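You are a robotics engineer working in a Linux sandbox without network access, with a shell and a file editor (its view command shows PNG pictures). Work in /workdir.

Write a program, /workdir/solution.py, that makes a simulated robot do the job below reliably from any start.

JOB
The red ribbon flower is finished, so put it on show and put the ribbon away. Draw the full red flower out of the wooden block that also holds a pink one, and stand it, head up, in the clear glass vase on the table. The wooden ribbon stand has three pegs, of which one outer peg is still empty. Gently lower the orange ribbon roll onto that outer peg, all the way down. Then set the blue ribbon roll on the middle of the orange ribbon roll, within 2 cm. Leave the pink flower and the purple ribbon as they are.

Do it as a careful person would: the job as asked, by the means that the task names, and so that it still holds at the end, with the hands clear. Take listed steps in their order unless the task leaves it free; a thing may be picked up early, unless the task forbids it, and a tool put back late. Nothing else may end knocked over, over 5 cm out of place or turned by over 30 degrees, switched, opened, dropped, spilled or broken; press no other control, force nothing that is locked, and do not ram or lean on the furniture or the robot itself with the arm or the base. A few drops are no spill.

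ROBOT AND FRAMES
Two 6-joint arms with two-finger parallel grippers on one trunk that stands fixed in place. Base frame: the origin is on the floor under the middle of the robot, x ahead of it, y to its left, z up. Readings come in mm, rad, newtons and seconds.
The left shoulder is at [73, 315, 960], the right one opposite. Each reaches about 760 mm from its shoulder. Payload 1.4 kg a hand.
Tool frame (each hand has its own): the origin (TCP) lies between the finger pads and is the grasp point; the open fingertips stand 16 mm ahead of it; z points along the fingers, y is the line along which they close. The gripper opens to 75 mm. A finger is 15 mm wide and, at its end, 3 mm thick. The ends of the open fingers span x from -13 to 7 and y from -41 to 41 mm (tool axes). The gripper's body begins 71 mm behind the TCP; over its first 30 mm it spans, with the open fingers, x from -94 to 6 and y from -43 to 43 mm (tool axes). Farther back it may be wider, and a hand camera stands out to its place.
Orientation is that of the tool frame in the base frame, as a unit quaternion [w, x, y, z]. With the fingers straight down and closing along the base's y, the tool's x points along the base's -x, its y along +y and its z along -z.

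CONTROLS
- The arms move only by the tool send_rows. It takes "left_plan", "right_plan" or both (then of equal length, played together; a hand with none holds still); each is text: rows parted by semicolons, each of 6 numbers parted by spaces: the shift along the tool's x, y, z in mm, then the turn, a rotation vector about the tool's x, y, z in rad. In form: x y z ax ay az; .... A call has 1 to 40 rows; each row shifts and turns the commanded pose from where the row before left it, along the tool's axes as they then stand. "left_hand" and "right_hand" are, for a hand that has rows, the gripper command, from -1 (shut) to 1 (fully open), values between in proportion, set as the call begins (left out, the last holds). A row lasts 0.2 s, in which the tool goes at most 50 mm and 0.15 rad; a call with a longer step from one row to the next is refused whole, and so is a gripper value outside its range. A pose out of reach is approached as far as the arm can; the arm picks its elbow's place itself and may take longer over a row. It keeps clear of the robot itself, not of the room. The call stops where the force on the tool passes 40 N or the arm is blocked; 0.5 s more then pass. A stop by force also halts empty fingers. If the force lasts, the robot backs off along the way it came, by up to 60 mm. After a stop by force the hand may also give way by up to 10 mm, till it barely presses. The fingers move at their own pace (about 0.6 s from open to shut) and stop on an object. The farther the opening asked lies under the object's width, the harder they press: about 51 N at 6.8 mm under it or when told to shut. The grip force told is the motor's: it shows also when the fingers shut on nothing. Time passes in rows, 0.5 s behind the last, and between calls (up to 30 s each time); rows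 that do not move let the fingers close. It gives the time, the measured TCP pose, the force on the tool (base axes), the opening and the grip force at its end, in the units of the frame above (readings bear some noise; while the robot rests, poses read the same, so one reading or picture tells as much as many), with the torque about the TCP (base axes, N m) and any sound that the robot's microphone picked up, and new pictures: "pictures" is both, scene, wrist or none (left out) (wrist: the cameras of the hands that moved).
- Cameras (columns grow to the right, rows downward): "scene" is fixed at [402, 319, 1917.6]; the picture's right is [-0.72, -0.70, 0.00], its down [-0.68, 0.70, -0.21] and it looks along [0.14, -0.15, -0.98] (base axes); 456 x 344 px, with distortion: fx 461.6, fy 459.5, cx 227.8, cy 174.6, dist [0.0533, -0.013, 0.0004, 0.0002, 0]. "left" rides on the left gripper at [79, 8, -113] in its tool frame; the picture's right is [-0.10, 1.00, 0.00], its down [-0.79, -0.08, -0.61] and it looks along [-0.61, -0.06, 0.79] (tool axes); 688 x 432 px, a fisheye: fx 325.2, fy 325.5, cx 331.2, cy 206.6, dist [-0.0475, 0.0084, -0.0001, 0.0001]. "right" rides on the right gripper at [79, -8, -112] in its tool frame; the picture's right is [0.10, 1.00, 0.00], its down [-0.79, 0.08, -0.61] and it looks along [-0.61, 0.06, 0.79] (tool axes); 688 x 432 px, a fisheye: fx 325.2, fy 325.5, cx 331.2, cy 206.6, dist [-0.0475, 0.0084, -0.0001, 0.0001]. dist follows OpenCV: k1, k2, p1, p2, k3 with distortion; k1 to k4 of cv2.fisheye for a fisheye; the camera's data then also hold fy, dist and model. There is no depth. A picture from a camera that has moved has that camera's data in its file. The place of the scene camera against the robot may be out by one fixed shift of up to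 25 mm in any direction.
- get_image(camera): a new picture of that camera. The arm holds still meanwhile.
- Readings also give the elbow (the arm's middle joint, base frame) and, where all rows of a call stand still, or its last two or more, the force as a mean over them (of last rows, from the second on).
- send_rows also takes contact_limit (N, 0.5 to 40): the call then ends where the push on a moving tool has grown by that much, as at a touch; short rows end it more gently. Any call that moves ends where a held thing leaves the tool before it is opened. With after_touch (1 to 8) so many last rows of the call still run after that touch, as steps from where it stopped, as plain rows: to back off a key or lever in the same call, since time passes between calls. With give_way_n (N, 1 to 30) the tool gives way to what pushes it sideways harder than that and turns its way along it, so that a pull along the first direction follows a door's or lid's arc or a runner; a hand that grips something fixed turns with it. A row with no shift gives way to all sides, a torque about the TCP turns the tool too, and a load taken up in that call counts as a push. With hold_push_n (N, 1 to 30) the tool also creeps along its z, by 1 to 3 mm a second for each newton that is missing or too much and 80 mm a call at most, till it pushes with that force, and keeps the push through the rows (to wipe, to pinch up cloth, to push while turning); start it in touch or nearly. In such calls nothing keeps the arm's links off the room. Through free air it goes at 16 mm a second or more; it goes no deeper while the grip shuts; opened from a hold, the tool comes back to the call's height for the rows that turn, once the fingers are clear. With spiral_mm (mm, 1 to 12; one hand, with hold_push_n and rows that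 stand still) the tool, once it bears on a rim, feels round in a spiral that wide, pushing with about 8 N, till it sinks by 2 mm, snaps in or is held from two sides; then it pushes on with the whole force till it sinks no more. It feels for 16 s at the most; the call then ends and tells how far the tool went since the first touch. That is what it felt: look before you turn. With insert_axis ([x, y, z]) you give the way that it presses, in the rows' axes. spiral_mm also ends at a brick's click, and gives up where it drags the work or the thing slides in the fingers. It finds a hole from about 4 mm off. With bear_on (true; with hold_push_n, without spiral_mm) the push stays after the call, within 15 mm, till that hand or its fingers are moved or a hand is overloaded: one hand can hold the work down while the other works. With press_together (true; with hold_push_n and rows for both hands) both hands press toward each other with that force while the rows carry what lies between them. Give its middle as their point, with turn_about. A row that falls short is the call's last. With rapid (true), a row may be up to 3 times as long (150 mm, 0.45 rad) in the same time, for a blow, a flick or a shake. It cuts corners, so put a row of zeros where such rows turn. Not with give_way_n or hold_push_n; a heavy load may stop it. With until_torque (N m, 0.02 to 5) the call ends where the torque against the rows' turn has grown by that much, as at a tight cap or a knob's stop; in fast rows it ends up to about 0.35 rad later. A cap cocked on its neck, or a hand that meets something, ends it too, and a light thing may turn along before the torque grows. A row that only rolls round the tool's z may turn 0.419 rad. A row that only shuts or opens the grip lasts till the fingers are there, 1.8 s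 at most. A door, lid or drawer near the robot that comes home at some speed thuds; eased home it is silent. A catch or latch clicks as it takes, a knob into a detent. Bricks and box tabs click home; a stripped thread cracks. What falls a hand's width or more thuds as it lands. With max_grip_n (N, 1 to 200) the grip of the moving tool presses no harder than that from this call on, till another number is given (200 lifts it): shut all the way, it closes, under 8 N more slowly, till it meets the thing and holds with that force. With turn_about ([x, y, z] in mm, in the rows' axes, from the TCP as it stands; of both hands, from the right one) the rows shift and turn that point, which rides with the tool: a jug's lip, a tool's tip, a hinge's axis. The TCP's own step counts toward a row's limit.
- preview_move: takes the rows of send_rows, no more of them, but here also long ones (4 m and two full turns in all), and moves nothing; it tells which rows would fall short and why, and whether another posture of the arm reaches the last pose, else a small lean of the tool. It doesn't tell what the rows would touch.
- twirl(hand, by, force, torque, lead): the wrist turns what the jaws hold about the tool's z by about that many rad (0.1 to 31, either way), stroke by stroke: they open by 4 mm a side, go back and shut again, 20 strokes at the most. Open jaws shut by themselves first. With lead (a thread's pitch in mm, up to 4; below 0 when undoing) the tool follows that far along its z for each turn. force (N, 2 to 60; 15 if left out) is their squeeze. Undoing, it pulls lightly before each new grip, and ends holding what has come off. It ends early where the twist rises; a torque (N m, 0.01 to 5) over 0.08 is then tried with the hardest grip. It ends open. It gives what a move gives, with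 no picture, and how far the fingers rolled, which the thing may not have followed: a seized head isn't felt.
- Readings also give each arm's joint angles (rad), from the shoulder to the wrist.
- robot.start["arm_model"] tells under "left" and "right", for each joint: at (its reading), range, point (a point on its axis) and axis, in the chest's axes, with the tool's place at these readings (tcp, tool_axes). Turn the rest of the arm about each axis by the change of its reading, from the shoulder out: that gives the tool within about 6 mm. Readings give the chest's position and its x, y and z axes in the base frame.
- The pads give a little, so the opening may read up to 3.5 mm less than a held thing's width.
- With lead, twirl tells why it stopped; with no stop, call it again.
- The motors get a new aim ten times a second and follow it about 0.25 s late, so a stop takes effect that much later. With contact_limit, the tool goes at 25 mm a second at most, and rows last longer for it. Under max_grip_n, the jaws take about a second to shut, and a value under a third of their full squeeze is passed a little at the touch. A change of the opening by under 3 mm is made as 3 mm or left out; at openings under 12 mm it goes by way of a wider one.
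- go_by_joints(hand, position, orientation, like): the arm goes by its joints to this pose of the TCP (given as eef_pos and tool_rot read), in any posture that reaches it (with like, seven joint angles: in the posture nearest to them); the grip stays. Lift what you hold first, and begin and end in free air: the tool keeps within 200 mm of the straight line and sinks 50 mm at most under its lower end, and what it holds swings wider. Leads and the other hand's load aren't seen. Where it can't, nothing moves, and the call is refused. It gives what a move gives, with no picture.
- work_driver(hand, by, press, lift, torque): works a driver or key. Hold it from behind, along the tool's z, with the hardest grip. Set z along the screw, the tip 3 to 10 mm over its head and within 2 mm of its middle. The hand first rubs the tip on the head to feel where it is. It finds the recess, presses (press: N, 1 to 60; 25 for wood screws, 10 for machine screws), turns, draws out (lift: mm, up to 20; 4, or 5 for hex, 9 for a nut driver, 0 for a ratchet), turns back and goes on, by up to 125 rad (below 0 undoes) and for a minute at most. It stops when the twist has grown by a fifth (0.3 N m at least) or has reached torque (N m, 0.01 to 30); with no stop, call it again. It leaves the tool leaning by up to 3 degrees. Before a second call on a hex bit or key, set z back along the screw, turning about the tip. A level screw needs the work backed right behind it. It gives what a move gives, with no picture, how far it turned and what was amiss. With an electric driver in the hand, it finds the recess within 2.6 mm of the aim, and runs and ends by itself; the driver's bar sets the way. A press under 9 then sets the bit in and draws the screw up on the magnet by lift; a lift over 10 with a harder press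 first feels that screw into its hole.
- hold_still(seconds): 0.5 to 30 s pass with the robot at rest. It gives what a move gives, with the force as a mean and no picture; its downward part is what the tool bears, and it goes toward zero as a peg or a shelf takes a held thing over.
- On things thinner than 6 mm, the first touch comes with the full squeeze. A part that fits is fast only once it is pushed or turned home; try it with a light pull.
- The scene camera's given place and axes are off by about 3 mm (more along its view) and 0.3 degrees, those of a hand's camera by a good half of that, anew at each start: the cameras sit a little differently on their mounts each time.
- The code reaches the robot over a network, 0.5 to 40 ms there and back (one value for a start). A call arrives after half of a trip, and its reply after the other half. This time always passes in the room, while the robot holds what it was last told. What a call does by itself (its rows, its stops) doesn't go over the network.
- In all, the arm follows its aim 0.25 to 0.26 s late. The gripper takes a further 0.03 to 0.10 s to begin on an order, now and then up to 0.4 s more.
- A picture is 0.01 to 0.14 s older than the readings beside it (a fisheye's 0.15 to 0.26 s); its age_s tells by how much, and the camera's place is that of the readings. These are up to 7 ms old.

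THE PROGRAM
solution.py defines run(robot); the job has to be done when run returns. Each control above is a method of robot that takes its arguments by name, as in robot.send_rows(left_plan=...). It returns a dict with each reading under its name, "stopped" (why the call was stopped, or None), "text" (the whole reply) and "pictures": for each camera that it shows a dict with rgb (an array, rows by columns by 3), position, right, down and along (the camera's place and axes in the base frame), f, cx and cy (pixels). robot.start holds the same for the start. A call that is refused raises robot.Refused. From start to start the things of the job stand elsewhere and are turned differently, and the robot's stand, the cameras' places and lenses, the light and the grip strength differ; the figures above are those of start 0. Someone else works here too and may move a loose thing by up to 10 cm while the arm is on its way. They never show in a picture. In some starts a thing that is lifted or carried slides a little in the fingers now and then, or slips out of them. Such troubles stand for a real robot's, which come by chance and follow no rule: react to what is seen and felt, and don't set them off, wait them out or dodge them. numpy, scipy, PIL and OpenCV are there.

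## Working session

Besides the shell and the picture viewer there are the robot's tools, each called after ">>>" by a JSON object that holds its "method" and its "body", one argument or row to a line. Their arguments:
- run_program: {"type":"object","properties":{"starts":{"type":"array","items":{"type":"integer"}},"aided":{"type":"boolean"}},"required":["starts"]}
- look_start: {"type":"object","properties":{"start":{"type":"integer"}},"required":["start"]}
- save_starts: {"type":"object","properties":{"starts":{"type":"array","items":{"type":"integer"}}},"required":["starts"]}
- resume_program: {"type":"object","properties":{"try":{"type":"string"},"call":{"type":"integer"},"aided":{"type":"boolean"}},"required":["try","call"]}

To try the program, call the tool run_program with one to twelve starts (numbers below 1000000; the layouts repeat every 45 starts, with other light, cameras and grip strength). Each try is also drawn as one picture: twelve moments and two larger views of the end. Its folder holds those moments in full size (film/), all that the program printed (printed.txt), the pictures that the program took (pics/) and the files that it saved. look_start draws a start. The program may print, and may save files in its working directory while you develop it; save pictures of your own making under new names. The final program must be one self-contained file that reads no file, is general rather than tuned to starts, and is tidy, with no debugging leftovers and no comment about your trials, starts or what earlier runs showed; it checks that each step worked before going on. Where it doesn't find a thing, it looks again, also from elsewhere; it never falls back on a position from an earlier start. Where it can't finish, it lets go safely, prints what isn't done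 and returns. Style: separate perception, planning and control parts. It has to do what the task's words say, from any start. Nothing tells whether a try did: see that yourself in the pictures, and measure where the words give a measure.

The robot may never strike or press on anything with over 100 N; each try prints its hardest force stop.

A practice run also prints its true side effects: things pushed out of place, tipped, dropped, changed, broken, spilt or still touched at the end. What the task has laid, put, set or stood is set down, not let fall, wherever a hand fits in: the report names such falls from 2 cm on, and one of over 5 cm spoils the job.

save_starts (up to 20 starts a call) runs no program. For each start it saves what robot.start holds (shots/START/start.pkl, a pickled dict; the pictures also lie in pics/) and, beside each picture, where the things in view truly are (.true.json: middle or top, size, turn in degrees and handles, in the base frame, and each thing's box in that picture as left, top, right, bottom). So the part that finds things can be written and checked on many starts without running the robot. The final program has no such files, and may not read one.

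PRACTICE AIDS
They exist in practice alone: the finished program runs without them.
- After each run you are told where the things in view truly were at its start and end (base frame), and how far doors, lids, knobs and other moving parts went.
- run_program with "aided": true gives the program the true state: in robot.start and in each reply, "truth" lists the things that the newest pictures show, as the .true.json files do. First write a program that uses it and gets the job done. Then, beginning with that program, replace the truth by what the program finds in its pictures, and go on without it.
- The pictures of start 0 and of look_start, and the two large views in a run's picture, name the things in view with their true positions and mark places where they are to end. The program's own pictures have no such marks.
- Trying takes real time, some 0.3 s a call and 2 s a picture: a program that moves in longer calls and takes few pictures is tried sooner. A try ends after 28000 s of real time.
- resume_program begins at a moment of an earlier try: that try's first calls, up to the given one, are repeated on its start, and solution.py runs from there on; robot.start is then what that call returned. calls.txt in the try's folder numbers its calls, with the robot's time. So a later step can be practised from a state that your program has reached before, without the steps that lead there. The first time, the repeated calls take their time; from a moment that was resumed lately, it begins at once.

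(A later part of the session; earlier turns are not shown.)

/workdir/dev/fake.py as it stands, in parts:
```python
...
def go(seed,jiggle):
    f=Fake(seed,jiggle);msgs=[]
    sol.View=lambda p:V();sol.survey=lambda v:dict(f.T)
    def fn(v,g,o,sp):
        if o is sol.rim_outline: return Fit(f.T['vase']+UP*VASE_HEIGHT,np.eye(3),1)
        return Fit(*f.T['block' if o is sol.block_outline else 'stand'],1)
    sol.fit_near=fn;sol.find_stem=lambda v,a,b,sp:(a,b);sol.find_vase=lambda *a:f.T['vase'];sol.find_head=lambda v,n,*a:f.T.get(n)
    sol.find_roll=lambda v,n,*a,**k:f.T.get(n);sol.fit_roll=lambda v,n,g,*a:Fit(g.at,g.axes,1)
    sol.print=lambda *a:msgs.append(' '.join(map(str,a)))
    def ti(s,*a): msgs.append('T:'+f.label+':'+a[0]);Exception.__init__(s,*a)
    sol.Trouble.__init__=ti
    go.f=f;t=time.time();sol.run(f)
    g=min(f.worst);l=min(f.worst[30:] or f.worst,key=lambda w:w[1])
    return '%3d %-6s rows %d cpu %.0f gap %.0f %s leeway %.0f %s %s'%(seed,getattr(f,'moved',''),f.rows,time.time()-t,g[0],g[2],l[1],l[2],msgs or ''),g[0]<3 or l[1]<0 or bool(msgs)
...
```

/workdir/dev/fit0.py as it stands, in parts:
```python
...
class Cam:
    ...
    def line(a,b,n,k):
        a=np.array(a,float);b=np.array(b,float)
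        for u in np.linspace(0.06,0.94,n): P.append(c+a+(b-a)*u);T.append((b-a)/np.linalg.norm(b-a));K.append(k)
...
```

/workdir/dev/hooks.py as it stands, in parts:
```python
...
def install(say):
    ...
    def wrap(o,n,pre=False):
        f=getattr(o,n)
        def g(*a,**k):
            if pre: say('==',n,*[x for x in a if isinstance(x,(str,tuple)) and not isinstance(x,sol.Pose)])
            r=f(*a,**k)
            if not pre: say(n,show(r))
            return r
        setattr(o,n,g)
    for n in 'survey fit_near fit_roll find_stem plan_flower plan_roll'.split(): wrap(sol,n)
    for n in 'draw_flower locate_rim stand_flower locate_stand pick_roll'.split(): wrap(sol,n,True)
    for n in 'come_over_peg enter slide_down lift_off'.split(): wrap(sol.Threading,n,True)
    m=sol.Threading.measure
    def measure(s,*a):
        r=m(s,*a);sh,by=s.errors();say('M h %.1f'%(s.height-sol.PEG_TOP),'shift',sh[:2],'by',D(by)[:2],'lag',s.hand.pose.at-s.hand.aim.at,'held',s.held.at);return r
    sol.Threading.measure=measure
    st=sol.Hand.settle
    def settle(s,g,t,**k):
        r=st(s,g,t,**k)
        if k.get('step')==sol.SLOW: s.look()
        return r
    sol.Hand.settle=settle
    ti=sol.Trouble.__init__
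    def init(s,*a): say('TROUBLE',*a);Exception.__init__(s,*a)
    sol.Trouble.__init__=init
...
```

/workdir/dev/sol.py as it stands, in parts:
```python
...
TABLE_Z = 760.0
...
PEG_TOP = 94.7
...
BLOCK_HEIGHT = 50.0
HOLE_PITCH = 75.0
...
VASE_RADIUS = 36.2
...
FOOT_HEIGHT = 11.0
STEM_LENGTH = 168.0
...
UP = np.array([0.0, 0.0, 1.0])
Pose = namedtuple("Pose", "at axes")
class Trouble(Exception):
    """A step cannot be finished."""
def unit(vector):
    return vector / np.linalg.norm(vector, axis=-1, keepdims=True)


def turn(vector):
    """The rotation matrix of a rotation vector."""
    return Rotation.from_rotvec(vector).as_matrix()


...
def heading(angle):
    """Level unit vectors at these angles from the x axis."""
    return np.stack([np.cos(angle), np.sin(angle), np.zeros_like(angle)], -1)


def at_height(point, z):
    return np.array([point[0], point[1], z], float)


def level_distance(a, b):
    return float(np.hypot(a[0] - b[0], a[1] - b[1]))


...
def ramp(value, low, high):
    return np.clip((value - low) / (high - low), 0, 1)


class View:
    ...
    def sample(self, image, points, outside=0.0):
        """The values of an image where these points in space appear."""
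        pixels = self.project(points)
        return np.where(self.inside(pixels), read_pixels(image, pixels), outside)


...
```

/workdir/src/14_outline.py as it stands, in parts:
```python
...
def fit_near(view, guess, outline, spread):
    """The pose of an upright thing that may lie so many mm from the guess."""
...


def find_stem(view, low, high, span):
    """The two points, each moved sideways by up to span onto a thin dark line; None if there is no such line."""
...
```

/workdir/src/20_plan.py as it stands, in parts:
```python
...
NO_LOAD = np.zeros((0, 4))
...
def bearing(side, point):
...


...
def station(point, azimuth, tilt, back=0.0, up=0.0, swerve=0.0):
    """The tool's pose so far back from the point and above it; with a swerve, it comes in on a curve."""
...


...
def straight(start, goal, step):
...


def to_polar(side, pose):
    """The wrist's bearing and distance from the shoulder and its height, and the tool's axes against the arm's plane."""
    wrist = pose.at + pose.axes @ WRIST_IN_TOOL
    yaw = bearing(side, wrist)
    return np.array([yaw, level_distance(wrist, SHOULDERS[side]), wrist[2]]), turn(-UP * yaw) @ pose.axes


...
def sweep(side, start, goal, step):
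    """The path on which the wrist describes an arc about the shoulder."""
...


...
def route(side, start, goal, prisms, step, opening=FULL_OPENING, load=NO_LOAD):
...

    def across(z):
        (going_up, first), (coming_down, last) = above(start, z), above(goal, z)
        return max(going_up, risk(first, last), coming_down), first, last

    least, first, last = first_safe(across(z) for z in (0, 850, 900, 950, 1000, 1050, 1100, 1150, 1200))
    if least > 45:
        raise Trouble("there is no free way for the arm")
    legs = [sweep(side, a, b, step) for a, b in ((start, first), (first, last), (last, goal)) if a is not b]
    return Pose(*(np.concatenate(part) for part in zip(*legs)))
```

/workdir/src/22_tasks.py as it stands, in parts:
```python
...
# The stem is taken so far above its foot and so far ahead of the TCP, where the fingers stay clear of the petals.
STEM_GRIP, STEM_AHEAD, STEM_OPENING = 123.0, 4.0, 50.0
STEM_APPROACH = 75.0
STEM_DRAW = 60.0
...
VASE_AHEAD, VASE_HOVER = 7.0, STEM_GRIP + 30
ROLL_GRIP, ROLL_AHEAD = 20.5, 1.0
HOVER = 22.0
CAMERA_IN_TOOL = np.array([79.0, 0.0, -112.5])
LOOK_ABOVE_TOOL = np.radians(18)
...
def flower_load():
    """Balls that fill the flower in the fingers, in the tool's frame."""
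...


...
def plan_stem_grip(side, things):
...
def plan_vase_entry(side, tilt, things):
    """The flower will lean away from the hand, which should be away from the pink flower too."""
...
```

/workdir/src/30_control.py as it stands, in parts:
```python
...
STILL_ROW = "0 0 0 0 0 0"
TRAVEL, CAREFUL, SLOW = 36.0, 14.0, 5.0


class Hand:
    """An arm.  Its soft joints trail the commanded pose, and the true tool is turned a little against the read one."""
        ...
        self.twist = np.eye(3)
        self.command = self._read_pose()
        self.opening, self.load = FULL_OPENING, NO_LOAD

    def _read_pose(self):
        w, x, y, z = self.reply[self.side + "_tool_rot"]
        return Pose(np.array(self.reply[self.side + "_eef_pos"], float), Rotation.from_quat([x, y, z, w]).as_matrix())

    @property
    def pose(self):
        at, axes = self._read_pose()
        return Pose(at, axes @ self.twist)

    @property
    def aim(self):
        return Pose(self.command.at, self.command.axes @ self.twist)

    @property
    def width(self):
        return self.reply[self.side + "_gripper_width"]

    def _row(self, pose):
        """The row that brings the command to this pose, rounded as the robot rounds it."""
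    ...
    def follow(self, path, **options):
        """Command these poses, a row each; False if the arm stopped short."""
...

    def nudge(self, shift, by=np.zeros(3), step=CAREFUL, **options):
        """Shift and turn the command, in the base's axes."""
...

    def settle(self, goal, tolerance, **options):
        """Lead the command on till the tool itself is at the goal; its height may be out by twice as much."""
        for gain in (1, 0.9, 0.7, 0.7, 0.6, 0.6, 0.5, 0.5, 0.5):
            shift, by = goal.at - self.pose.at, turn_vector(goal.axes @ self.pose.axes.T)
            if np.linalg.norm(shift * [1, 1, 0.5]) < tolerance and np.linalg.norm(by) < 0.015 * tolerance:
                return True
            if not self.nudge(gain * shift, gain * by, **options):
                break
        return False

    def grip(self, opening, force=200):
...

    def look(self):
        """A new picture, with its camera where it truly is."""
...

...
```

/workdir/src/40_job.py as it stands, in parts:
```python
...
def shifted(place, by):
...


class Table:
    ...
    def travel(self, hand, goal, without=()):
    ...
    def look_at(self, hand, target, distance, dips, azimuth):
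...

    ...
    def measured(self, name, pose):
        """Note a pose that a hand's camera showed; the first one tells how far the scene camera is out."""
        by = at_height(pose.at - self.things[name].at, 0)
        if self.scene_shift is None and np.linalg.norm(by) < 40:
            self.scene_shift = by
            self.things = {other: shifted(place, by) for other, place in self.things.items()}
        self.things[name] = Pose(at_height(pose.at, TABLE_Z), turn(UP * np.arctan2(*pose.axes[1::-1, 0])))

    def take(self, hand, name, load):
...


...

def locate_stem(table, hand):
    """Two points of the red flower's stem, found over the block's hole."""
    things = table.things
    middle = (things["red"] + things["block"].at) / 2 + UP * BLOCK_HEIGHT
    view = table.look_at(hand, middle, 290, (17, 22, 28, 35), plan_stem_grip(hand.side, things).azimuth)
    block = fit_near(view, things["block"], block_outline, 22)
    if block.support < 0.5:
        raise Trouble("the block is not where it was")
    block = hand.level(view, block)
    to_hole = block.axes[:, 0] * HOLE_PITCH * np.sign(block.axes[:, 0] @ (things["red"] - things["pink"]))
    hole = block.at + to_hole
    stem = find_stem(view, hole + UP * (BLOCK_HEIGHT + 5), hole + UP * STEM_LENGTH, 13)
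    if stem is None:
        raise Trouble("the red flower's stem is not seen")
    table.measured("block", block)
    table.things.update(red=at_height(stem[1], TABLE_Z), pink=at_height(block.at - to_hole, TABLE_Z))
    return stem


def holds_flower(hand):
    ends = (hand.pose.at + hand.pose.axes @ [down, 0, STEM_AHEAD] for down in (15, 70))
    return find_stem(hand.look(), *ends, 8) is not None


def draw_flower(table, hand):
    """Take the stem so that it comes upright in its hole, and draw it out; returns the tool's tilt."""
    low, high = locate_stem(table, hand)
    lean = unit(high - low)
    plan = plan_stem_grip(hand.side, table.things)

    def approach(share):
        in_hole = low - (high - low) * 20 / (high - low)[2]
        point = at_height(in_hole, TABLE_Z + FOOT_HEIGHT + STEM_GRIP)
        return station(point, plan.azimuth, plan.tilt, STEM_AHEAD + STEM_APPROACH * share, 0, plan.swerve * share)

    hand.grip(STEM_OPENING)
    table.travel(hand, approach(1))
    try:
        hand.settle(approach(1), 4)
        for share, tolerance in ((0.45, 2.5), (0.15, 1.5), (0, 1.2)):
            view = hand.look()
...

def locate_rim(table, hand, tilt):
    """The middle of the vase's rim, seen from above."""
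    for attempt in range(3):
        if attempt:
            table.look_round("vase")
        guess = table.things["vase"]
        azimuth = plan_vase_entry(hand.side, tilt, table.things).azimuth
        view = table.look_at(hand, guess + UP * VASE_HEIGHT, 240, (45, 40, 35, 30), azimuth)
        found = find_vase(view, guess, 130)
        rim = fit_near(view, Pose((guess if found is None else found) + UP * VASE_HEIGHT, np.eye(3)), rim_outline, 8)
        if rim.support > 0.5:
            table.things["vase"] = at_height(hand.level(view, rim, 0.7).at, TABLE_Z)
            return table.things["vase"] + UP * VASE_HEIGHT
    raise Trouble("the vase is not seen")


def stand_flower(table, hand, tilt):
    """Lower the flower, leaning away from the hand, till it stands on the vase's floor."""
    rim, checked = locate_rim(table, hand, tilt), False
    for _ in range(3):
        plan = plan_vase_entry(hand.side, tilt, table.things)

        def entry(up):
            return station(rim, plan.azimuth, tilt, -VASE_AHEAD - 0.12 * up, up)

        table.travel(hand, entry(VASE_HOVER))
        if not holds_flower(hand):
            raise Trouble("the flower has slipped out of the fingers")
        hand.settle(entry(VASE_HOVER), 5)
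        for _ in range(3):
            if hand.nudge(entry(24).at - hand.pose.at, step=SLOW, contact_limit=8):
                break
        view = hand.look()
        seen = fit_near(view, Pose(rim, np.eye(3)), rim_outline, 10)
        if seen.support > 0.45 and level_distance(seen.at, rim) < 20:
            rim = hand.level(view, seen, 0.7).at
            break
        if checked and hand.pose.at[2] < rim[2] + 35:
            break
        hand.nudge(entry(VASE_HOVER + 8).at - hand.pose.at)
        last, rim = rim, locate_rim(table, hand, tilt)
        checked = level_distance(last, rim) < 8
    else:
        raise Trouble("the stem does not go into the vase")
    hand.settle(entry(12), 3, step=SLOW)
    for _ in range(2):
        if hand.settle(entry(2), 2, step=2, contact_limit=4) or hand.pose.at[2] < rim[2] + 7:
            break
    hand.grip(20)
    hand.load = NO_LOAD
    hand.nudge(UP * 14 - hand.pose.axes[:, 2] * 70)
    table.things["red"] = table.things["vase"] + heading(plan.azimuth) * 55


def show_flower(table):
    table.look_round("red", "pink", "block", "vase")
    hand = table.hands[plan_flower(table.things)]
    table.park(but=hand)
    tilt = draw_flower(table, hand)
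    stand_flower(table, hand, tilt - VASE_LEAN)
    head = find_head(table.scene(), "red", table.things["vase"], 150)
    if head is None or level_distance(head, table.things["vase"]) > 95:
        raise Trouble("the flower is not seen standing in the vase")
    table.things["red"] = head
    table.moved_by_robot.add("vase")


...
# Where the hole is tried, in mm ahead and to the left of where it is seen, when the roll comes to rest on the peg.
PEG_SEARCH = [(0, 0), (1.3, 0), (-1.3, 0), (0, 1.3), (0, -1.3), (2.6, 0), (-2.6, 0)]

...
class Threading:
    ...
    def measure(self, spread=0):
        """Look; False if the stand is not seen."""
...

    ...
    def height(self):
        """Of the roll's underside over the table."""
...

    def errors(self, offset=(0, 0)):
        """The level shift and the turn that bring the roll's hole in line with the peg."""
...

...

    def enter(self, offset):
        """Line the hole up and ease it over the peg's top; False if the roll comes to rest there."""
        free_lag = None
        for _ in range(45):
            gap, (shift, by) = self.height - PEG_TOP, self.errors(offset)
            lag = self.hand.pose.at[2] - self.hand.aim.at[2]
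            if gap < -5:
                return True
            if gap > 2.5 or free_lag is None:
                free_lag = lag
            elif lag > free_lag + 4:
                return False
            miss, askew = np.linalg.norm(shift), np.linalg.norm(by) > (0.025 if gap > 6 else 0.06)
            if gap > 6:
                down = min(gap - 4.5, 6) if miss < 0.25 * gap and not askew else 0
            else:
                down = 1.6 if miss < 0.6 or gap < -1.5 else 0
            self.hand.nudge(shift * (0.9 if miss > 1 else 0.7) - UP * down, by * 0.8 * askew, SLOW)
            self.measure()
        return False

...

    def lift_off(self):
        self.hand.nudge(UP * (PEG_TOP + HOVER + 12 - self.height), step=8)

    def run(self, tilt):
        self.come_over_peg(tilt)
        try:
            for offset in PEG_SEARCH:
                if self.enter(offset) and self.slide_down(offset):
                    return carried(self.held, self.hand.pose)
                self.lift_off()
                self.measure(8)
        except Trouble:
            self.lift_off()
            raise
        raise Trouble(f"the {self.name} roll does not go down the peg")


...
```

```bash
cd /workdir; python3 - <<'E'
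import re
def sub(f,a,b):
    s=open(f).read();assert s.count(a)==1,(f,a,s.count(a));open(f,'w').write(s.replace(a,b))
def between(f,a,b,new):
    s=open(f).read();i=s.index(a);j=s.index(b,i);open(f,'w').write(s[:i]+new+s[j:])
# planning: joined paths
sub('src/20_plan.py','''    legs = [sweep(side, a, b, step) for a, b in ((start, first), (first, last), (last, goal)) if a is not b]
    return Pose(*(np.concatenate(part) for part in zip(*legs)))
''','''    return joined(sweep(side, a, b, step) for a, b in ((start, first), (first, last), (last, goal)) if a is not b)
''')
sub('src/20_plan.py','''def to_polar(side, pose):''','''def joined(paths):
    return Pose(*(np.concatenate(part) for part in zip(*paths)))


def to_polar(side, pose):''')
# control: hop
sub('src/30_control.py','''    def settle(self''','''    def hop(self, shift, by):
        """Nudge by way of a loop from above, which leaves the joints' friction the same each time."""
        start, axes = self.aim, turn(by) @ self.aim.axes
        top = start.at + shift + UP * HOP_HEIGHT
        aside = top + heading(bearing(self.side, top) + 0.75 * np.pi) * 12
        corners = [start] + [Pose(at, axes) for at in (at_height(start.at, top[2]), aside, top, start.at + shift)]
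        return self.follow(joined(straight(*ends, step) for ends, step in zip(zip(corners, corners[1:]), (7, 5, 4, 3))))

    def settle(self''')
sub('src/30_control.py','''    @property
    def width(self):''','''    @property
    def lag(self):
        """How far the tool stands over its commanded height."""
        return self.pose.at[2] - self.aim.at[2]

    @property
    def width(self):''')
sub('src/30_control.py','''TRAVEL, CAREFUL, SLOW = 36.0, 14.0, 5.0
''','''TRAVEL, CAREFUL, SLOW = 36.0, 14.0, 5.0
HOP_HEIGHT = 20.0
''')
sub('src/22_tasks.py','HOVER = 22.0\n','HOVER = 24.0\n')
sub('src/22_tasks.py','123.0, 4.0, 50.0','123.0, 3.0, 50.0')
# perception: glass
s=open('src/14_outline.py').read().rstrip('\n')+'''


def find_glass(view, rim):
    """The middle of the vase's rim near this guess, from close by and below it; None if the vase is not there."""
    grey = np.log(cv2.GaussianBlur(view.grey, (0, 0), 0.9) + 0.1)
    across, down = (np.abs(cv2.Sobel(grey, -1, *order)) / 8 for order in ((1, 0), (0, 1)))
    upright, level = (cv2.blur(cv2.dilate(ramp(a - 0.5 * b, 0.003, 0.015), np.ones((3, 3))), (3, 3))
                      for a, b in ((across, down), (down, across)))
    towards = np.arctan2(*(view.origin - rim)[1::-1])
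    graze = np.arccos(VASE_RADIUS / level_distance(view.origin, rim))
    lines = [(level, heading(towards + np.linspace(-0.85, 0.85, 16) * graze) * VASE_RADIUS, 4 * UP),
             (level, -heading(towards + np.linspace(-1.2, 1.2, 16)) * VASE_RADIUS, -4 * UP)]
    lines += [(upright, way * VASE_RADIUS - np.linspace(2, 36, 10)[:, None] * UP, 4 * way)
              for way in heading(towards + np.array([-graze, graze]))]
    ahead = -heading(towards)
    shifts = np.array(list(product(np.arange(-12, 13, 3), np.arange(-18, 19, 1.5), np.arange(-15, 16, 1.5))))
    middles, scores = rim + shifts @ [ahead, np.cross(UP, ahead), UP], 0
    for lean in (-0.06, 0, 0.06):
        placed = [(image, middles[:, None] + points @ turn(ahead * lean).T, beside) for image, points, beside in lines]
        shares = [(view.sample(image, at) - 0.4 * view.sample(image, at + beside)).mean(1) for image, at, beside in placed]
        scores = np.maximum(scores, (np.mean(shares, 0) + np.min(shares, 0)) / 2)
    return middles[np.argmax(scores)] if scores.max() > 0.5 else None


'''
open('src/14_outline.py','w').write(s)
J='src/40_job.py'
between(J,'def locate_stem(','def locate_rim(','''def locate_stem(table, hand):
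    """Two points of the red flower's stem, found over the block's hole: from afar, then from near the way in."""
    things = table.things
    for distance, dips, share, spread in ((290, (17, 22, 28, 35), 0.5, 22), (205, (9, 13, 18, 24, 32), 0.2, 0)):
        target = things["red"] + share * (things["block"].at - things["red"]) + UP * BLOCK_HEIGHT
        view = table.look_at(hand, target, distance, dips, plan_stem_grip(hand.side, things).azimuth)
        block = fit_near(view, things["block"], block_outline, spread)
        if block.support < 0.5:
            block = fit_near(view, things["block"], block_outline, 12)
        if block.support < 0.5:
            raise Trouble("the block is not where it was")
        block = hand.level(view, block)
        to_hole = block.axes[:, 0] * HOLE_PITCH * np.sign(block.axes[:, 0] @ (things["red"] - things["pink"]))
        hole = block.at + to_hole
        stem = find_stem(view, hole + UP * (BLOCK_HEIGHT + 5), hole + UP * STEM_LENGTH, 13)
        if stem is None:
            raise Trouble("the red flower's stem is not seen")
        table.measured("block", block)
        things.update(red=at_height(stem[1], TABLE_Z), pink=at_height(block.at - to_hole, TABLE_Z))
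    return stem


def holds_flower(hand):
    ends = (hand.pose.at + hand.pose.axes @ [down, 0, STEM_AHEAD] for down in (15, 70))
    return hand.width > 0.3 and find_stem(hand.look(), *ends, 8) is not None


def draw_flower(table, hand):
    """Take the stem so that it comes upright in its hole, and draw it out; returns the tool's tilt."""
    low, high = locate_stem(table, hand)
    lean = unit(high - low)
    plan = plan_stem_grip(hand.side, table.things)

    def approach(share):
        in_hole = low - (high - low) * 20 / (high - low)[2]
        point = at_height(in_hole, TABLE_Z + FOOT_HEIGHT + STEM_GRIP)
        return station(point, plan.azimuth, plan.tilt, STEM_AHEAD + STEM_APPROACH * share, 0, plan.swerve * share)

    hand.grip(STEM_OPENING)
    table.travel(hand, approach(1))
    try:
        hand.settle(approach(1), 4)
        for share, tolerance in ((0.45, 2.5), (0.15, 1.5), (0, 1.2), (-0.14, 1.5), (-0.26, 1.5)):
            view = hand.look()
            stem = find_stem(view, low, high, 24)
            if stem is None:
                raise Trouble("the red flower's stem is not where it was")
            hand.level(view, Pose(low, turn(np.cross(lean, unit(stem[1] - stem[0])))))
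            low, high = find_stem(view, low, high, 24) or stem
            hand.settle(approach(share), tolerance)
            if share <= 0:
                hand.grip(0)
                if holds_flower(hand):
                    break
                hand.grip(STEM_OPENING)
        else:
            raise Trouble("the fingers do not meet the stem")
        hand.nudge(UP * (STEM_DRAW + 10), step=SLOW)
        if not holds_flower(hand):
            raise Trouble("the fingers lost the stem")
    except Trouble:
        hand.grip(STEM_OPENING)
        hand.nudge(approach(1).at - approach(0).at)
        raise
    table.take(hand, "red", flower_load())
    return plan.tilt


''')
between(J,'def stand_flower(','def show_flower(','''def stand_flower(table, hand, tilt):
    """Lower the flower, leaning away from the hand, till it stands on the vase's floor."""
    rim = locate_rim(table, hand, tilt)
    plan = plan_vase_entry(hand.side, tilt, table.things)

    def entry(up):
        return station(rim, plan.azimuth, tilt, -VASE_AHEAD - 0.12 * up, up)

    table.travel(hand, entry(VASE_HOVER))
    hand.settle(entry(VASE_HOVER), 5)
    if not holds_flower(hand):
        raise Trouble("the flower has slipped out of the fingers")
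    for _ in range(3):
        if hand.nudge(entry(24).at - hand.pose.at, step=SLOW, contact_limit=9):
            break
    seen = find_glass(hand.look(), rim) if hand.pose.at[2] < rim[2] + 40 else None
    if seen is None:
        hand.nudge(entry(VASE_HOVER + 8).at - hand.pose.at)
        raise Trouble("the vase is not seen round the stem")
    ahead = heading(plan.azimuth)
    rim = seen - 0.6 * ahead * (ahead @ (seen - rim))
    hand.settle(entry(14), 3, step=SLOW)
    for _ in range(3):
        if hand.pose.at[2] > rim[2] + 3:
            hand.nudge(0.8 * (entry(1).at - hand.pose.at), step=2)
    hand.grip(20)
    hand.load = NO_LOAD
    hand.nudge(UP * 16 - hand.pose.axes[:, 2] * 70)
    table.things["red"] = table.things["vase"] + ahead * 55


''')
between(J,'    def enter(self','    def lift_off(','''    def line_up(self, offset):
        """Bring the roll to just over the peg's top, with its hole in line."""
        for attempt in range(8):
            gap, (shift, by) = self.height - PEG_TOP, self.errors(offset)
            askew = np.linalg.norm(by) > 0.025
            if np.linalg.norm(shift) < 0.55 + 0.1 * attempt and 2 < gap < 10 and not (askew and attempt < 3):
                return
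            self.hand.hop(0.9 * shift + UP * (6 - gap), by * 0.8 * askew)
            self.measure()

    def slide_down(self, offset):
        """Lower the roll along the peg till it rests; False if it is held up on the way, as the tool's lag tells."""
        free_lag = self.hand.lag
        for _ in range(30):
            before, (shift, by), pressed = self.height, self.errors(offset), self.hand.lag - free_lag
            left = before - self.rest
            if left < 0.8 or (left < 4 and pressed > 4):
                return True
            if pressed > 9:
                break
            down = min(left - 3, 6 if before > PEG_TOP - 4 else 12) if left > 6 else min(left + 0.5, 3)
            self.hand.nudge(0.5 * shift - UP * down, by * 0.5 * (np.linalg.norm(by) > 0.035), 3)
            self.measure()
            if before - self.height > 0.75 * down:
                free_lag = max(free_lag, self.hand.lag)
        return False

''')
sub(J,'''                if self.enter(offset) and self.slide_down(offset):''','''                self.line_up(offset)
                if self.slide_down(offset):''')
sub(J,'PEG_SEARCH = [(0, 0), (1.3, 0)','PEG_SEARCH = [(0, 0), (0, 0), (1.3, 0)')
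sub(J,'''            self.things = {other: shifted(place, by) for other, place in self.things.items()}''','''            self.things.update({other: shifted(place, by) for other, place in self.things.items()})''')
sub('dev/hooks.py','come_over_peg enter','come_over_peg line_up')
sub('dev/hooks.py','find_stem plan_flower','find_stem find_glass plan_flower')
between('dev/hooks.py','    st=sol.Hand.settle','    ti=sol.Trouble','')
sub('dev/fake.py','sol.fit_near=fn;','sol.fit_near=fn;sol.find_glass=lambda v,r:r;')
E
dev/build.sh; cp dev/devsol.py solution.py; time OMP_NUM_THREADS=1 python3 dev/fake.py 'range(45)'
```

```text
  0        rows 567 cpu 10 gap 1 /pick_roll leeway 8 /park/travel 
  6        rows 554 cpu 7 gap 2 /draw_flow/travel leeway 9 /run 
 10        rows 568 cpu 7 gap 1 /draw_flow leeway 4 /draw_flow 
 26        rows 556 cpu 7 gap 2 /draw_flow/travel leeway 9 /run 
real	2m36.452s
user	5m1.050s
sys	0m0.574s
```

>>> {"method": "run_program", "body": {
  "starts": [60,61,62,63,64,65,66,67,68,69,70,71],
  "aided": true
}}

```text
start 60: the program ran to its end; ended at 215 s after 141 calls; force stops 0; side effects: none; picture: runs/022_start60/film.png
truly, at the start (base frame, mm): finished flower middle [571.0, 280.0, 868.0], turned -90.0 degrees; glass vase middle [547.0, 161.0, 825.0], turned -169.0 degrees; ribbon roll middle [423.0, -234.0, 772.0], turned 46.0 degrees; third ribbon stand peg top [580.0, -165.0, 776.0], turned -90.0 degrees; ribbon roll middle [480.0, -18.0, 772.0], turned 145.0 degrees; glued petal middle [405.0, 306.0, 954.0], its own corners [[415.0, 303.0, 949.0], [408.0, 318.0, 962.0], [393.0, 311.0, 962.0], [400.0, 296.0, 949.0]], 84% lying open; finished flower middle [421.0, 280.0, 868.0], turned -90.0 degrees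; glued petal middle [433.0, 303.0, 955.0], its own corners [[436.0, 292.0, 951.0], [445.0, 305.0, 965.0], [432.0, 315.0, 964.0], [423.0, 302.0, 950.0]], 78% lying open; ribbon end middle [405.0, -217.0, 773.0], its own corners [[436.0, -209.0, 760.0], [390.0, -246.0, 760.0], [390.0, -246.0, 785.0], [436.0, -209.0, 785.0]], 16% lying open; glued petal middle [416.0, 300.0, 966.0], its own corners [[424.0, 297.0, 959.0], [423.0, 303.0, 979.0], [407.0, 303.0, 978.0], [408.0, 296.0, 958.0]], 42% lying open; glued petal middle [389.0, 283.0, 954.0], its own corners [[396.0, 291.0, 949.0], [381.0, 293.0, 963.0], [379.0, 276.0, 962.0], [395.0, 274.0, 949.0]], 84% lying open; glued petal middle [396.0, 280.0, 965.0], its own corners [[400.0, 288.0, 958.0], [393.0, 288.0, 977.0], [393.0, 272.0, 977.0], [400.0, 272.0, 958.0]], 44% lying open; glued petal middle [436.0, 280.0, 967.0], its own corners [[433.0, 272.0, 959.0], [439.0, 272.0, 979.0], [438.0, 288.0, 979.0], [433.0, 288.0, 959.0]], 37% lying open; glued petal middle [445.0, 276.0, 956.0], its own corners [[437.0, 269.0, 950.0], [452.0, 267.0, 965.0], [454.0, 283.0, 966.0], [440.0, 285.0, 950.0]], 80% lying open; glued petal middle [401.0, 256.0, 954.0], its own corners [[398.0, 266.0, 948.0], [389.0, 254.0, 963.0], [403.0, 244.0, 963.0], [412.0, 258.0, 950.0]], 82% lying open; glued petal middle [415.0, 261.0, 966.0], its own corners [[407.0, 264.0, 958.0], [406.0, 258.0, 978.0], [422.0, 257.0, 979.0], [424.0, 263.0, 959.0]], 38% lying open
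truly, at the end (base frame, mm): finished flower middle [563.0, 163.0, 858.0], turned -6.0 degrees; glass vase middle [547.0, 161.0, 825.0], turned -169.0 degrees; ribbon roll middle [583.0, -166.0, 788.0], turned 74.0 degrees; third ribbon stand peg top [582.0, -165.0, 776.0], turned -89.0 degrees; ribbon roll middle [584.0, -165.0, 813.0], turned 152.0 degrees; glued petal middle [403.0, 306.0, 954.0], its own corners [[414.0, 303.0, 949.0], [407.0, 318.0, 962.0], [392.0, 311.0, 962.0], [399.0, 296.0, 949.0]], 83% lying open; glued petal middle [388.0, 283.0, 954.0], its own corners [[395.0, 291.0, 949.0], [380.0, 292.0, 963.0], [377.0, 276.0, 962.0], [394.0, 274.0, 949.0]], 85% lying open; glued petal middle [415.0, 300.0, 966.0], its own corners [[423.0, 297.0, 959.0], [422.0, 303.0, 979.0], [406.0, 302.0, 978.0], [407.0, 296.0, 958.0]], 41% lying open; glued petal middle [395.0, 280.0, 965.0], its own corners [[399.0, 288.0, 958.0], [392.0, 288.0, 977.0], [392.0, 272.0, 977.0], [399.0, 272.0, 958.0]], 44% lying open; glued petal middle [432.0, 303.0, 955.0], its own corners [[435.0, 292.0, 951.0], [444.0, 305.0, 965.0], [430.0, 314.0, 964.0], [422.0, 302.0, 950.0]], 78% lying open; glued petal middle [400.0, 256.0, 954.0], its own corners [[397.0, 266.0, 948.0], [388.0, 254.0, 963.0], [402.0, 244.0, 963.0], [411.0, 258.0, 950.0]], 83% lying open; glued petal middle [434.0, 280.0, 967.0], its own corners [[431.0, 272.0, 959.0], [437.0, 272.0, 979.0], [437.0, 288.0, 979.0], [432.0, 288.0, 959.0]], 39% lying open; glued petal middle [414.0, 261.0, 966.0], its own corners [[406.0, 264.0, 958.0], [405.0, 258.0, 978.0], [421.0, 257.0, 979.0], [423.0, 263.0, 959.0]], 38% lying open; finished flower middle [419.0, 280.0, 868.0], turned -90.0 degrees; glued petal middle [443.0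, 276.0, 956.0], its own corners [[436.0, 269.0, 950.0], [451.0, 267.0, 965.0], [452.0, 283.0, 966.0], [439.0, 285.0, 950.0]], 80% lying open; glued petal middle [425.0, 254.0, 955.0], its own corners [[415.0, 257.0, 950.0], [420.0, 242.0, 964.0], [435.0, 248.0, 965.0], [431.0, 263.0, 951.0]], 79% lying open

start 61: the program ran to its end; ended at 221 s after 140 calls; force stops 0; side effects: none; picture: runs/022_start61/film.png
truly, at the start (base frame, mm): finished flower middle [521.0, 330.0, 868.0], turned -90.0 degrees; glass vase middle [424.0, 230.0, 825.0], turned -84.0 degrees; ribbon roll middle [365.0, -233.0, 772.0], turned -7.0 degrees; third ribbon stand peg top [530.0, -115.0, 776.0], turned -90.0 degrees; ribbon roll middle [392.0, 32.0, 772.0], turned -17.0 degrees; ribbon end middle [367.0, -208.0, 773.0], its own corners [[393.0, -229.0, 760.0], [336.0, -214.0, 760.0], [336.0, -214.0, 785.0], [393.0, -229.0, 785.0]], 16% lying open; glued petal middle [355.0, 356.0, 954.0], its own corners [[365.0, 353.0, 949.0], [358.0, 368.0, 962.0], [343.0, 361.0, 962.0], [350.0, 346.0, 949.0]], 84% lying open; glued petal middle [383.0, 353.0, 955.0], its own corners [[386.0, 342.0, 951.0], [395.0, 355.0, 965.0], [382.0, 365.0, 964.0], [373.0, 352.0, 950.0]], 78% lying open; glued petal middle [366.0, 350.0, 966.0], its own corners [[374.0, 347.0, 959.0], [373.0, 353.0, 979.0], [357.0, 353.0, 978.0], [358.0, 346.0, 958.0]], 42% lying open; finished flower middle [371.0, 330.0, 868.0], turned -90.0 degrees; glued petal middle [339.0, 333.0, 954.0], its own corners [[346.0, 341.0, 949.0], [331.0, 343.0, 963.0], [329.0, 326.0, 962.0], [345.0, 324.0, 949.0]], 84% lying open; glued petal middle [346.0, 330.0, 965.0], its own corners [[350.0, 338.0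, 958.0], [343.0, 338.0, 977.0], [343.0, 322.0, 977.0], [350.0, 322.0, 958.0]], 44% lying open; glued petal middle [386.0, 330.0, 967.0], its own corners [[383.0, 322.0, 959.0], [389.0, 322.0, 979.0], [388.0, 338.0, 979.0], [383.0, 338.0, 959.0]], 37% lying open; glued petal middle [395.0, 326.0, 956.0], its own corners [[387.0, 319.0, 950.0], [402.0, 317.0, 965.0], [404.0, 333.0, 966.0], [390.0, 335.0, 950.0]], 80% lying open; glued petal middle [351.0, 306.0, 954.0], its own corners [[348.0, 316.0, 948.0], [339.0, 304.0, 963.0], [353.0, 294.0, 963.0], [362.0, 308.0, 950.0]], 82% lying open; glued petal middle [365.0, 311.0, 966.0], its own corners [[357.0, 314.0, 958.0], [356.0, 308.0, 978.0], [372.0, 307.0, 979.0], [374.0, 313.0, 959.0]], 38% lying open
truly, at the end (base frame, mm): finished flower middle [431.0, 246.0, 858.0], turned 21.0 degrees; glass vase middle [425.0, 231.0, 825.0], turned -82.0 degrees; ribbon roll middle [531.0, -115.0, 788.0], turned 48.0 degrees; third ribbon stand peg top [530.0, -114.0, 776.0], turned -90.0 degrees; ribbon roll middle [531.0, -114.0, 813.0], turned -22.0 degrees; glued petal middle [354.0, 356.0, 954.0], its own corners [[365.0, 353.0, 949.0], [358.0, 368.0, 962.0], [343.0, 361.0, 962.0], [350.0, 346.0, 949.0]], 85% lying open; glued petal middle [338.0, 333.0, 954.0], its own corners [[346.0, 341.0, 949.0], [331.0, 343.0, 963.0], [328.0, 326.0, 962.0], [344.0, 324.0, 949.0]], 86% lying open; glued petal middle [366.0, 350.0, 966.0], its own corners [[374.0, 347.0, 959.0], [373.0, 353.0, 979.0], [357.0, 352.0, 978.0], [358.0, 346.0, 958.0]], 41% lying open; glued petal middle [346.0, 330.0, 965.0], its own corners [[350.0, 338.0, 958.0], [343.0, 338.0, 977.0], [342.0, 322.0, 977.0], [350.0, 322.0, 958.0]], 44% lying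 open; glued petal middle [383.0, 352.0, 955.0], its own corners [[386.0, 342.0, 951.0], [395.0, 355.0, 965.0], [381.0, 364.0, 964.0], [373.0, 352.0, 950.0]], 78% lying open; glued petal middle [351.0, 306.0, 954.0], its own corners [[348.0, 316.0, 948.0], [339.0, 304.0, 963.0], [352.0, 294.0, 963.0], [362.0, 308.0, 950.0]], 83% lying open; glued petal middle [385.0, 330.0, 967.0], its own corners [[382.0, 322.0, 959.0], [388.0, 322.0, 979.0], [388.0, 338.0, 979.0], [383.0, 338.0, 959.0]], 36% lying open; glued petal middle [365.0, 311.0, 966.0], its own corners [[357.0, 314.0, 958.0], [356.0, 308.0, 978.0], [372.0, 307.0, 979.0], [374.0, 313.0, 959.0]], 39% lying open; glued petal middle [394.0, 326.0, 956.0], its own corners [[387.0, 319.0, 950.0], [402.0, 317.0, 965.0], [403.0, 333.0, 966.0], [390.0, 335.0, 950.0]], 79% lying open; finished flower middle [370.0, 330.0, 868.0], turned -90.0 degrees; glued petal middle [376.0, 304.0, 955.0], its own corners [[366.0, 307.0, 950.0], [371.0, 292.0, 964.0], [386.0, 298.0, 965.0], [382.0, 313.0, 951.0]], 81% lying open

start 62: the program ran to its end; ended at 226 s after 140 calls; force stops 0; side effects: none; picture: runs/022_start62/film.png
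truly, at the start (base frame, mm): finished flower middle [521.0, 330.0, 868.0], turned -90.0 degrees; glass vase middle [471.0, 213.0, 825.0], turned -50.0 degrees; ribbon roll middle [448.0, -258.0, 772.0], turned 60.0 degrees; third ribbon stand peg top [530.0, -115.0, 776.0], turned -90.0 degrees; ribbon roll middle [383.0, -93.0, 772.0], turned -94.0 degrees; ribbon end middle [426.0, -246.0, 773.0], its own corners [[455.0, -231.0, 760.0], [419.0, -278.0, 760.0], [419.0, -278.0, 785.0], [455.0, -231.0, 785.0]], 15% lying open; glued petal middle [355.0, 356.0, 954.0], its own corners [[365.0, 353.0, 949.0], [358.0, 368.0, 962.0], [343.0, 361.0, 962.0], [350.0, 346.0, 949.0]], 84% lying open; glued petal middle [383.0, 353.0, 955.0], its own corners [[386.0, 342.0, 951.0], [395.0, 355.0, 965.0], [382.0, 365.0, 964.0], [373.0, 352.0, 950.0]], 78% lying open; glued petal middle [366.0, 350.0, 966.0], its own corners [[374.0, 347.0, 959.0], [373.0, 353.0, 979.0], [357.0, 353.0, 978.0], [358.0, 346.0, 958.0]], 42% lying open; finished flower middle [371.0, 330.0, 868.0], turned -90.0 degrees; glued petal middle [339.0, 333.0, 954.0], its own corners [[346.0, 341.0, 949.0], [331.0, 343.0, 963.0], [329.0, 326.0, 962.0], [345.0, 324.0, 949.0]], 84% lying open; ribbon end middle [399.0, -116.0, 773.0], its own corners [[381.0, -122.0, 760.0], [414.0, -105.0, 760.0], [414.0, -105.0, 785.0], [381.0, -122.0, 785.0]], 17% lying open; glued petal middle [346.0, 330.0, 965.0], its own corners [[350.0, 338.0, 958.0], [343.0, 338.0, 977.0], [343.0, 322.0, 977.0], [350.0, 322.0, 958.0]], 44% lying open; glued petal middle [386.0, 330.0, 967.0], its own corners [[383.0, 322.0, 959.0], [389.0, 322.0, 979.0], [388.0, 338.0, 979.0], [383.0, 338.0, 959.0]], 37% lying open; glued petal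 middle [395.0, 326.0, 956.0], its own corners [[387.0, 319.0, 950.0], [402.0, 317.0, 965.0], [404.0, 333.0, 966.0], [390.0, 335.0, 950.0]], 80% lying open; glued petal middle [351.0, 306.0, 954.0], its own corners [[348.0, 316.0, 948.0], [339.0, 304.0, 963.0], [353.0, 294.0, 963.0], [362.0, 308.0, 950.0]], 82% lying open
truly, at the end (base frame, mm): finished flower middle [486.0, 217.0, 858.0], turned 1.0 degrees; glass vase middle [471.0, 213.0, 825.0], turned -49.0 degrees; ribbon roll middle [531.0, -115.0, 788.0], turned 90.0 degrees; third ribbon stand peg top [531.0, -115.0, 776.0], turned -90.0 degrees; ribbon roll middle [531.0, -114.0, 813.0], turned -66.0 degrees; glued petal middle [354.0, 356.0, 954.0], its own corners [[365.0, 353.0, 949.0], [357.0, 368.0, 962.0], [343.0, 361.0, 962.0], [350.0, 346.0, 949.0]], 85% lying open; glued petal middle [338.0, 333.0, 954.0], its own corners [[346.0, 341.0, 949.0], [331.0, 343.0, 963.0], [328.0, 326.0, 962.0], [344.0, 324.0, 949.0]], 86% lying open; glued petal middle [365.0, 350.0, 966.0], its own corners [[374.0, 347.0, 959.0], [373.0, 353.0, 979.0], [357.0, 353.0, 978.0], [358.0, 346.0, 958.0]], 41% lying open; glued petal middle [346.0, 330.0, 965.0], its own corners [[350.0, 338.0, 958.0], [343.0, 338.0, 977.0], [343.0, 322.0, 977.0], [350.0, 322.0, 958.0]], 44% lying open; glued petal middle [383.0, 353.0, 955.0], its own corners [[386.0, 342.0, 951.0], [395.0, 355.0, 965.0], [381.0, 365.0, 964.0], [373.0, 352.0, 950.0]], 77% lying open; glued petal middle [351.0, 306.0, 954.0], its own corners [[348.0, 316.0, 948.0], [339.0, 304.0, 963.0], [353.0, 294.0, 963.0], [362.0, 308.0, 950.0]], 83% lying open; glued petal middle [385.0, 330.0, 967.0], its own corners [[382.0, 322.0, 959.0], [388.0, 322.0, 979.0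], [388.0, 338.0, 979.0], [383.0, 338.0, 959.0]], 38% lying open; glued petal middle [365.0, 311.0, 966.0], its own corners [[357.0, 314.0, 958.0], [356.0, 308.0, 978.0], [372.0, 307.0, 979.0], [374.0, 313.0, 959.0]], 39% lying open; glued petal middle [394.0, 326.0, 956.0], its own corners [[387.0, 319.0, 950.0], [402.0, 317.0, 965.0], [403.0, 333.0, 966.0], [390.0, 335.0, 950.0]], 79% lying open; glued petal middle [376.0, 304.0, 955.0], its own corners [[366.0, 307.0, 950.0], [371.0, 292.0, 964.0], [386.0, 298.0, 965.0], [382.0, 313.0, 951.0]], 81% lying open; finished flower middle [370.0, 330.0, 868.0], turned -90.0 degrees

start 63: the program ran to its end; ended at 173 s after 110 calls; force stops 0; side effects: roll blue is still touched; roll blue end is still touched; picture: runs/022_start63/film.png
truly, at the start (base frame, mm): finished flower middle [571.0, 280.0, 868.0], turned -90.0 degrees; glass vase middle [433.0, 82.0, 825.0], turned -96.0 degrees; ribbon roll middle [486.0, -186.0, 772.0], turned -164.0 degrees; third ribbon stand peg top [580.0, -165.0, 776.0], turned -90.0 degrees; ribbon roll middle [481.0, -59.0, 772.0], turned -63.0 degrees; glued petal middle [433.0, 321.0, 937.0], its own corners [[441.0, 315.0, 944.0], [442.0, 329.0, 928.0], [427.0, 333.0, 931.0], [424.0, 316.0, 944.0]], 85% lying open; glued petal middle [408.0, 311.0, 954.0], its own corners [[418.0, 314.0, 948.0], [407.0, 324.0, 962.0], [397.0, 311.0, 963.0], [409.0, 300.0, 950.0]], 81% lying open; finished flower middle [428.0, 287.0, 868.0], turned -119.0 degrees; glued petal middle [415.0, 306.0, 965.0], its own corners [[421.0, 311.0, 957.0], [417.0, 315.0, 976.0], [408.0, 301.0, 978.0], [413.0, 296.0, 958.0]], 40% lying open; glued petal middle [441.0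, 313.0, 963.0], its own corners [[446.0, 306.0, 956.0], [450.0, 313.0, 975.0], [435.0, 321.0, 975.0], [432.0, 313.0, 956.0]], 49% lying open; glued petal middle [457.0, 306.0, 952.0], its own corners [[454.0, 295.0, 948.0], [469.0, 303.0, 961.0], [462.0, 318.0, 960.0], [447.0, 311.0, 947.0]], 83% lying open; glued petal middle [406.0, 282.0, 956.0], its own corners [[408.0, 292.0, 950.0], [395.0, 286.0, 965.0], [402.0, 271.0, 966.0], [416.0, 277.0, 951.0]], 75% lying open; glued petal middle [421.0, 280.0, 967.0], its own corners [[416.0, 286.0, 959.0], [413.0, 283.0, 980.0], [427.0, 274.0, 980.0], [429.0, 277.0, 959.0]], 32% lying open; glued petal middle [449.0, 286.0, 966.0], its own corners [[441.0, 280.0, 959.0], [448.0, 279.0, 978.0], [456.0, 293.0, 977.0], [450.0, 295.0, 957.0]], 39% lying open; glued petal middle [427.0, 267.0, 957.0], its own corners [[419.0, 275.0, 952.0], [417.0, 261.0, 967.0], [434.0, 258.0, 967.0], [436.0, 272.0, 951.0]], 77% lying open; glued petal middle [454.0, 278.0, 955.0], its own corners [[443.0, 275.0, 950.0], [456.0, 267.0, 964.0], [466.0, 280.0, 963.0], [453.0, 288.0, 948.0]], 77% lying open
truly, at the end (base frame, mm): finished flower middle [449.0, 84.0, 858.0], turned -20.0 degrees; glass vase middle [433.0, 82.0, 825.0], turned -96.0 degrees; ribbon roll middle [580.0, -165.0, 788.0], turned -123.0 degrees; third ribbon stand peg top [580.0, -165.0, 776.0], turned -90.0 degrees; ribbon roll middle [581.0, -162.0, 890.0], turned -29.0 degrees; ribbon end middle [609.0, -157.0, 894.0], its own corners [[608.0, -175.0, 879.0], [607.0, -138.0, 883.0], [603.0, -140.0, 907.0], [605.0, -177.0, 904.0]], 28% lying open; ribbon end middle [599.0, -178.0, 789.0], its own corners [[572.0, -192.0, 776.0], [603.0, -147.0, 776.0], [604.0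, -147.0, 801.0], [572.0, -192.0, 801.0]], 19% lying open; ribbon stand middle [580.0, -80.0, 807.0], turned -90.0 degrees; ribbon end middle [560.0, -15.0, 789.0], its own corners [[551.0, 1.0, 776.0], [574.0, -28.0, 776.0], [574.0, -27.0, 801.0], [551.0, 1.0, 801.0]], 18% lying open; ribbon roll middle [580.0, 5.0, 788.0], turned -173.0 degrees; ribbon offcut middle [726.0, -248.0, 761.0], its own corners [[710.0, -238.0, 762.0], [716.0, -258.0, 762.0], [740.0, -253.0, 761.0], [738.0, -245.0, 761.0]], 100% lying open; glued petal middle [503.0, 62.0, 927.0], its own corners [[491.0, 63.0, 928.0], [505.0, 50.0, 935.0], [517.0, 60.0, 929.0], [503.0, 72.0, 921.0]], 89% lying open; sponge middle [695.0, -330.0, 776.0]; glued petal middle [477.0, 60.0, 941.0], its own corners [[471.0, 70.0, 939.0], [472.0, 57.0, 955.0], [485.0, 49.0, 948.0], [484.0, 63.0, 932.0]], 59% lying open; glued petal middle [488.0, 67.0, 948.0], its own corners [[478.0, 72.0, 944.0], [486.0, 67.0, 963.0], [500.0, 62.0, 956.0], [492.0, 67.0, 937.0]], 27% lying open; glued petal middle [408.0, 312.0, 953.0], its own corners [[418.0, 314.0, 947.0], [406.0, 325.0, 962.0], [396.0, 311.0, 963.0], [408.0, 301.0, 950.0]], 80% lying open
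the blue roll is not seen well in the fingers

start 64: the program ran to its end; ended at 227 s after 141 calls; force stops 0; side effects: none; picture: runs/022_start64/film.png
truly, at the start (base frame, mm): finished flower middle [571.0, 280.0, 868.0], turned -90.0 degrees; glass vase middle [554.0, 158.0, 825.0], turned 152.0 degrees; ribbon roll middle [420.0, -127.0, 772.0], turned -163.0 degrees; third ribbon stand peg top [580.0, -165.0, 776.0], turned -90.0 degrees; ribbon roll middle [456.0, -30.0, 772.0], turned 107.0 degrees; glued petal middle [405.0, 306.0, 954.0], its own corners [[415.0, 303.0, 949.0], [408.0, 318.0, 962.0], [393.0, 311.0, 962.0], [400.0, 296.0, 949.0]], 84% lying open; finished flower middle [421.0, 280.0, 868.0], turned -90.0 degrees; glued petal middle [433.0, 303.0, 955.0], its own corners [[436.0, 292.0, 951.0], [445.0, 305.0, 965.0], [432.0, 315.0, 964.0], [423.0, 302.0, 950.0]], 78% lying open; glued petal middle [416.0, 300.0, 966.0], its own corners [[424.0, 297.0, 959.0], [423.0, 303.0, 979.0], [407.0, 303.0, 978.0], [408.0, 296.0, 958.0]], 42% lying open; glued petal middle [389.0, 283.0, 954.0], its own corners [[396.0, 291.0, 949.0], [381.0, 293.0, 963.0], [379.0, 276.0, 962.0], [395.0, 274.0, 949.0]], 84% lying open; glued petal middle [396.0, 280.0, 965.0], its own corners [[400.0, 288.0, 958.0], [393.0, 288.0, 977.0], [393.0, 272.0, 977.0], [400.0, 272.0, 958.0]], 44% lying open; glued petal middle [436.0, 280.0, 967.0], its own corners [[433.0, 272.0, 959.0], [439.0, 272.0, 979.0], [438.0, 288.0, 979.0], [433.0, 288.0, 959.0]], 37% lying open; glued petal middle [445.0, 276.0, 956.0], its own corners [[437.0, 269.0, 950.0], [452.0, 267.0, 965.0], [454.0, 283.0, 966.0], [440.0, 285.0, 950.0]], 80% lying open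; glued petal middle [401.0, 256.0, 954.0], its own corners [[398.0, 266.0, 948.0], [389.0, 254.0, 963.0], [403.0, 244.0, 963.0], [412.0, 258.0, 950.0]], 82% lying open; glued petal middle [415.0, 261.0, 966.0], its own corners [[407.0, 264.0, 958.0], [406.0, 258.0, 978.0], [422.0, 257.0, 979.0], [424.0, 263.0, 959.0]], 38% lying open; glued petal middle [426.0, 254.0, 955.0], its own corners [[416.0, 257.0, 950.0], [421.0, 242.0, 964.0], [437.0, 248.0, 965.0], [432.0, 263.0, 951.0]], 81% lying open
truly, at the end (base frame, mm): finished flower middle [571.0, 159.0, 858.0], turned -22.0 degrees; glass vase middle [555.0, 157.0, 825.0], turned 151.0 degrees; ribbon roll middle [584.0, -166.0, 788.0], turned -140.0 degrees; third ribbon stand peg top [582.0, -166.0, 776.0], turned -89.0 degrees; ribbon roll middle [583.0, -166.0, 813.0], turned 117.0 degrees; glued petal middle [404.0, 306.0, 954.0], its own corners [[415.0, 303.0, 949.0], [408.0, 318.0, 962.0], [393.0, 311.0, 962.0], [400.0, 296.0, 949.0]], 85% lying open; glued petal middle [389.0, 283.0, 954.0], its own corners [[396.0, 291.0, 949.0], [381.0, 293.0, 963.0], [379.0, 276.0, 962.0], [395.0, 274.0, 949.0]], 85% lying open; glued petal middle [416.0, 300.0, 966.0], its own corners [[424.0, 297.0, 959.0], [423.0, 303.0, 979.0], [407.0, 303.0, 978.0], [408.0, 296.0, 958.0]], 42% lying open; glued petal middle [396.0, 280.0, 965.0], its own corners [[400.0, 288.0, 958.0], [393.0, 288.0, 977.0], [393.0, 272.0, 977.0], [400.0, 272.0, 958.0]], 44% lying open; glued petal middle [433.0, 303.0, 955.0], its own corners [[436.0, 292.0, 951.0], [445.0, 305.0, 965.0], [431.0, 315.0, 964.0], [423.0, 302.0, 950.0]], 78% lying open; glued petal middle [401.0, 256.0, 954.0], its own corners [[398.0, 266.0, 948.0], [389.0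, 254.0, 963.0], [403.0, 244.0, 963.0], [412.0, 258.0, 950.0]], 82% lying open; glued petal middle [436.0, 280.0, 967.0], its own corners [[433.0, 272.0, 959.0], [439.0, 272.0, 979.0], [438.0, 288.0, 979.0], [433.0, 288.0, 959.0]], 37% lying open; finished flower middle [421.0, 280.0, 868.0], turned -90.0 degrees; glued petal middle [445.0, 276.0, 956.0], its own corners [[437.0, 269.0, 950.0], [452.0, 267.0, 965.0], [454.0, 283.0, 966.0], [440.0, 285.0, 950.0]], 80% lying open; glued petal middle [426.0, 254.0, 955.0], its own corners [[416.0, 257.0, 950.0], [421.0, 242.0, 964.0], [437.0, 248.0, 965.0], [432.0, 263.0, 951.0]], 81% lying open; flower stand middle [500.0, 280.0, 785.0], turned -90.0 degrees

start 65: the program ran to its end; ended at 58 s after 31 calls; force stops 0; side effects: bloom red is still touched; picture: runs/022_start65/film.png
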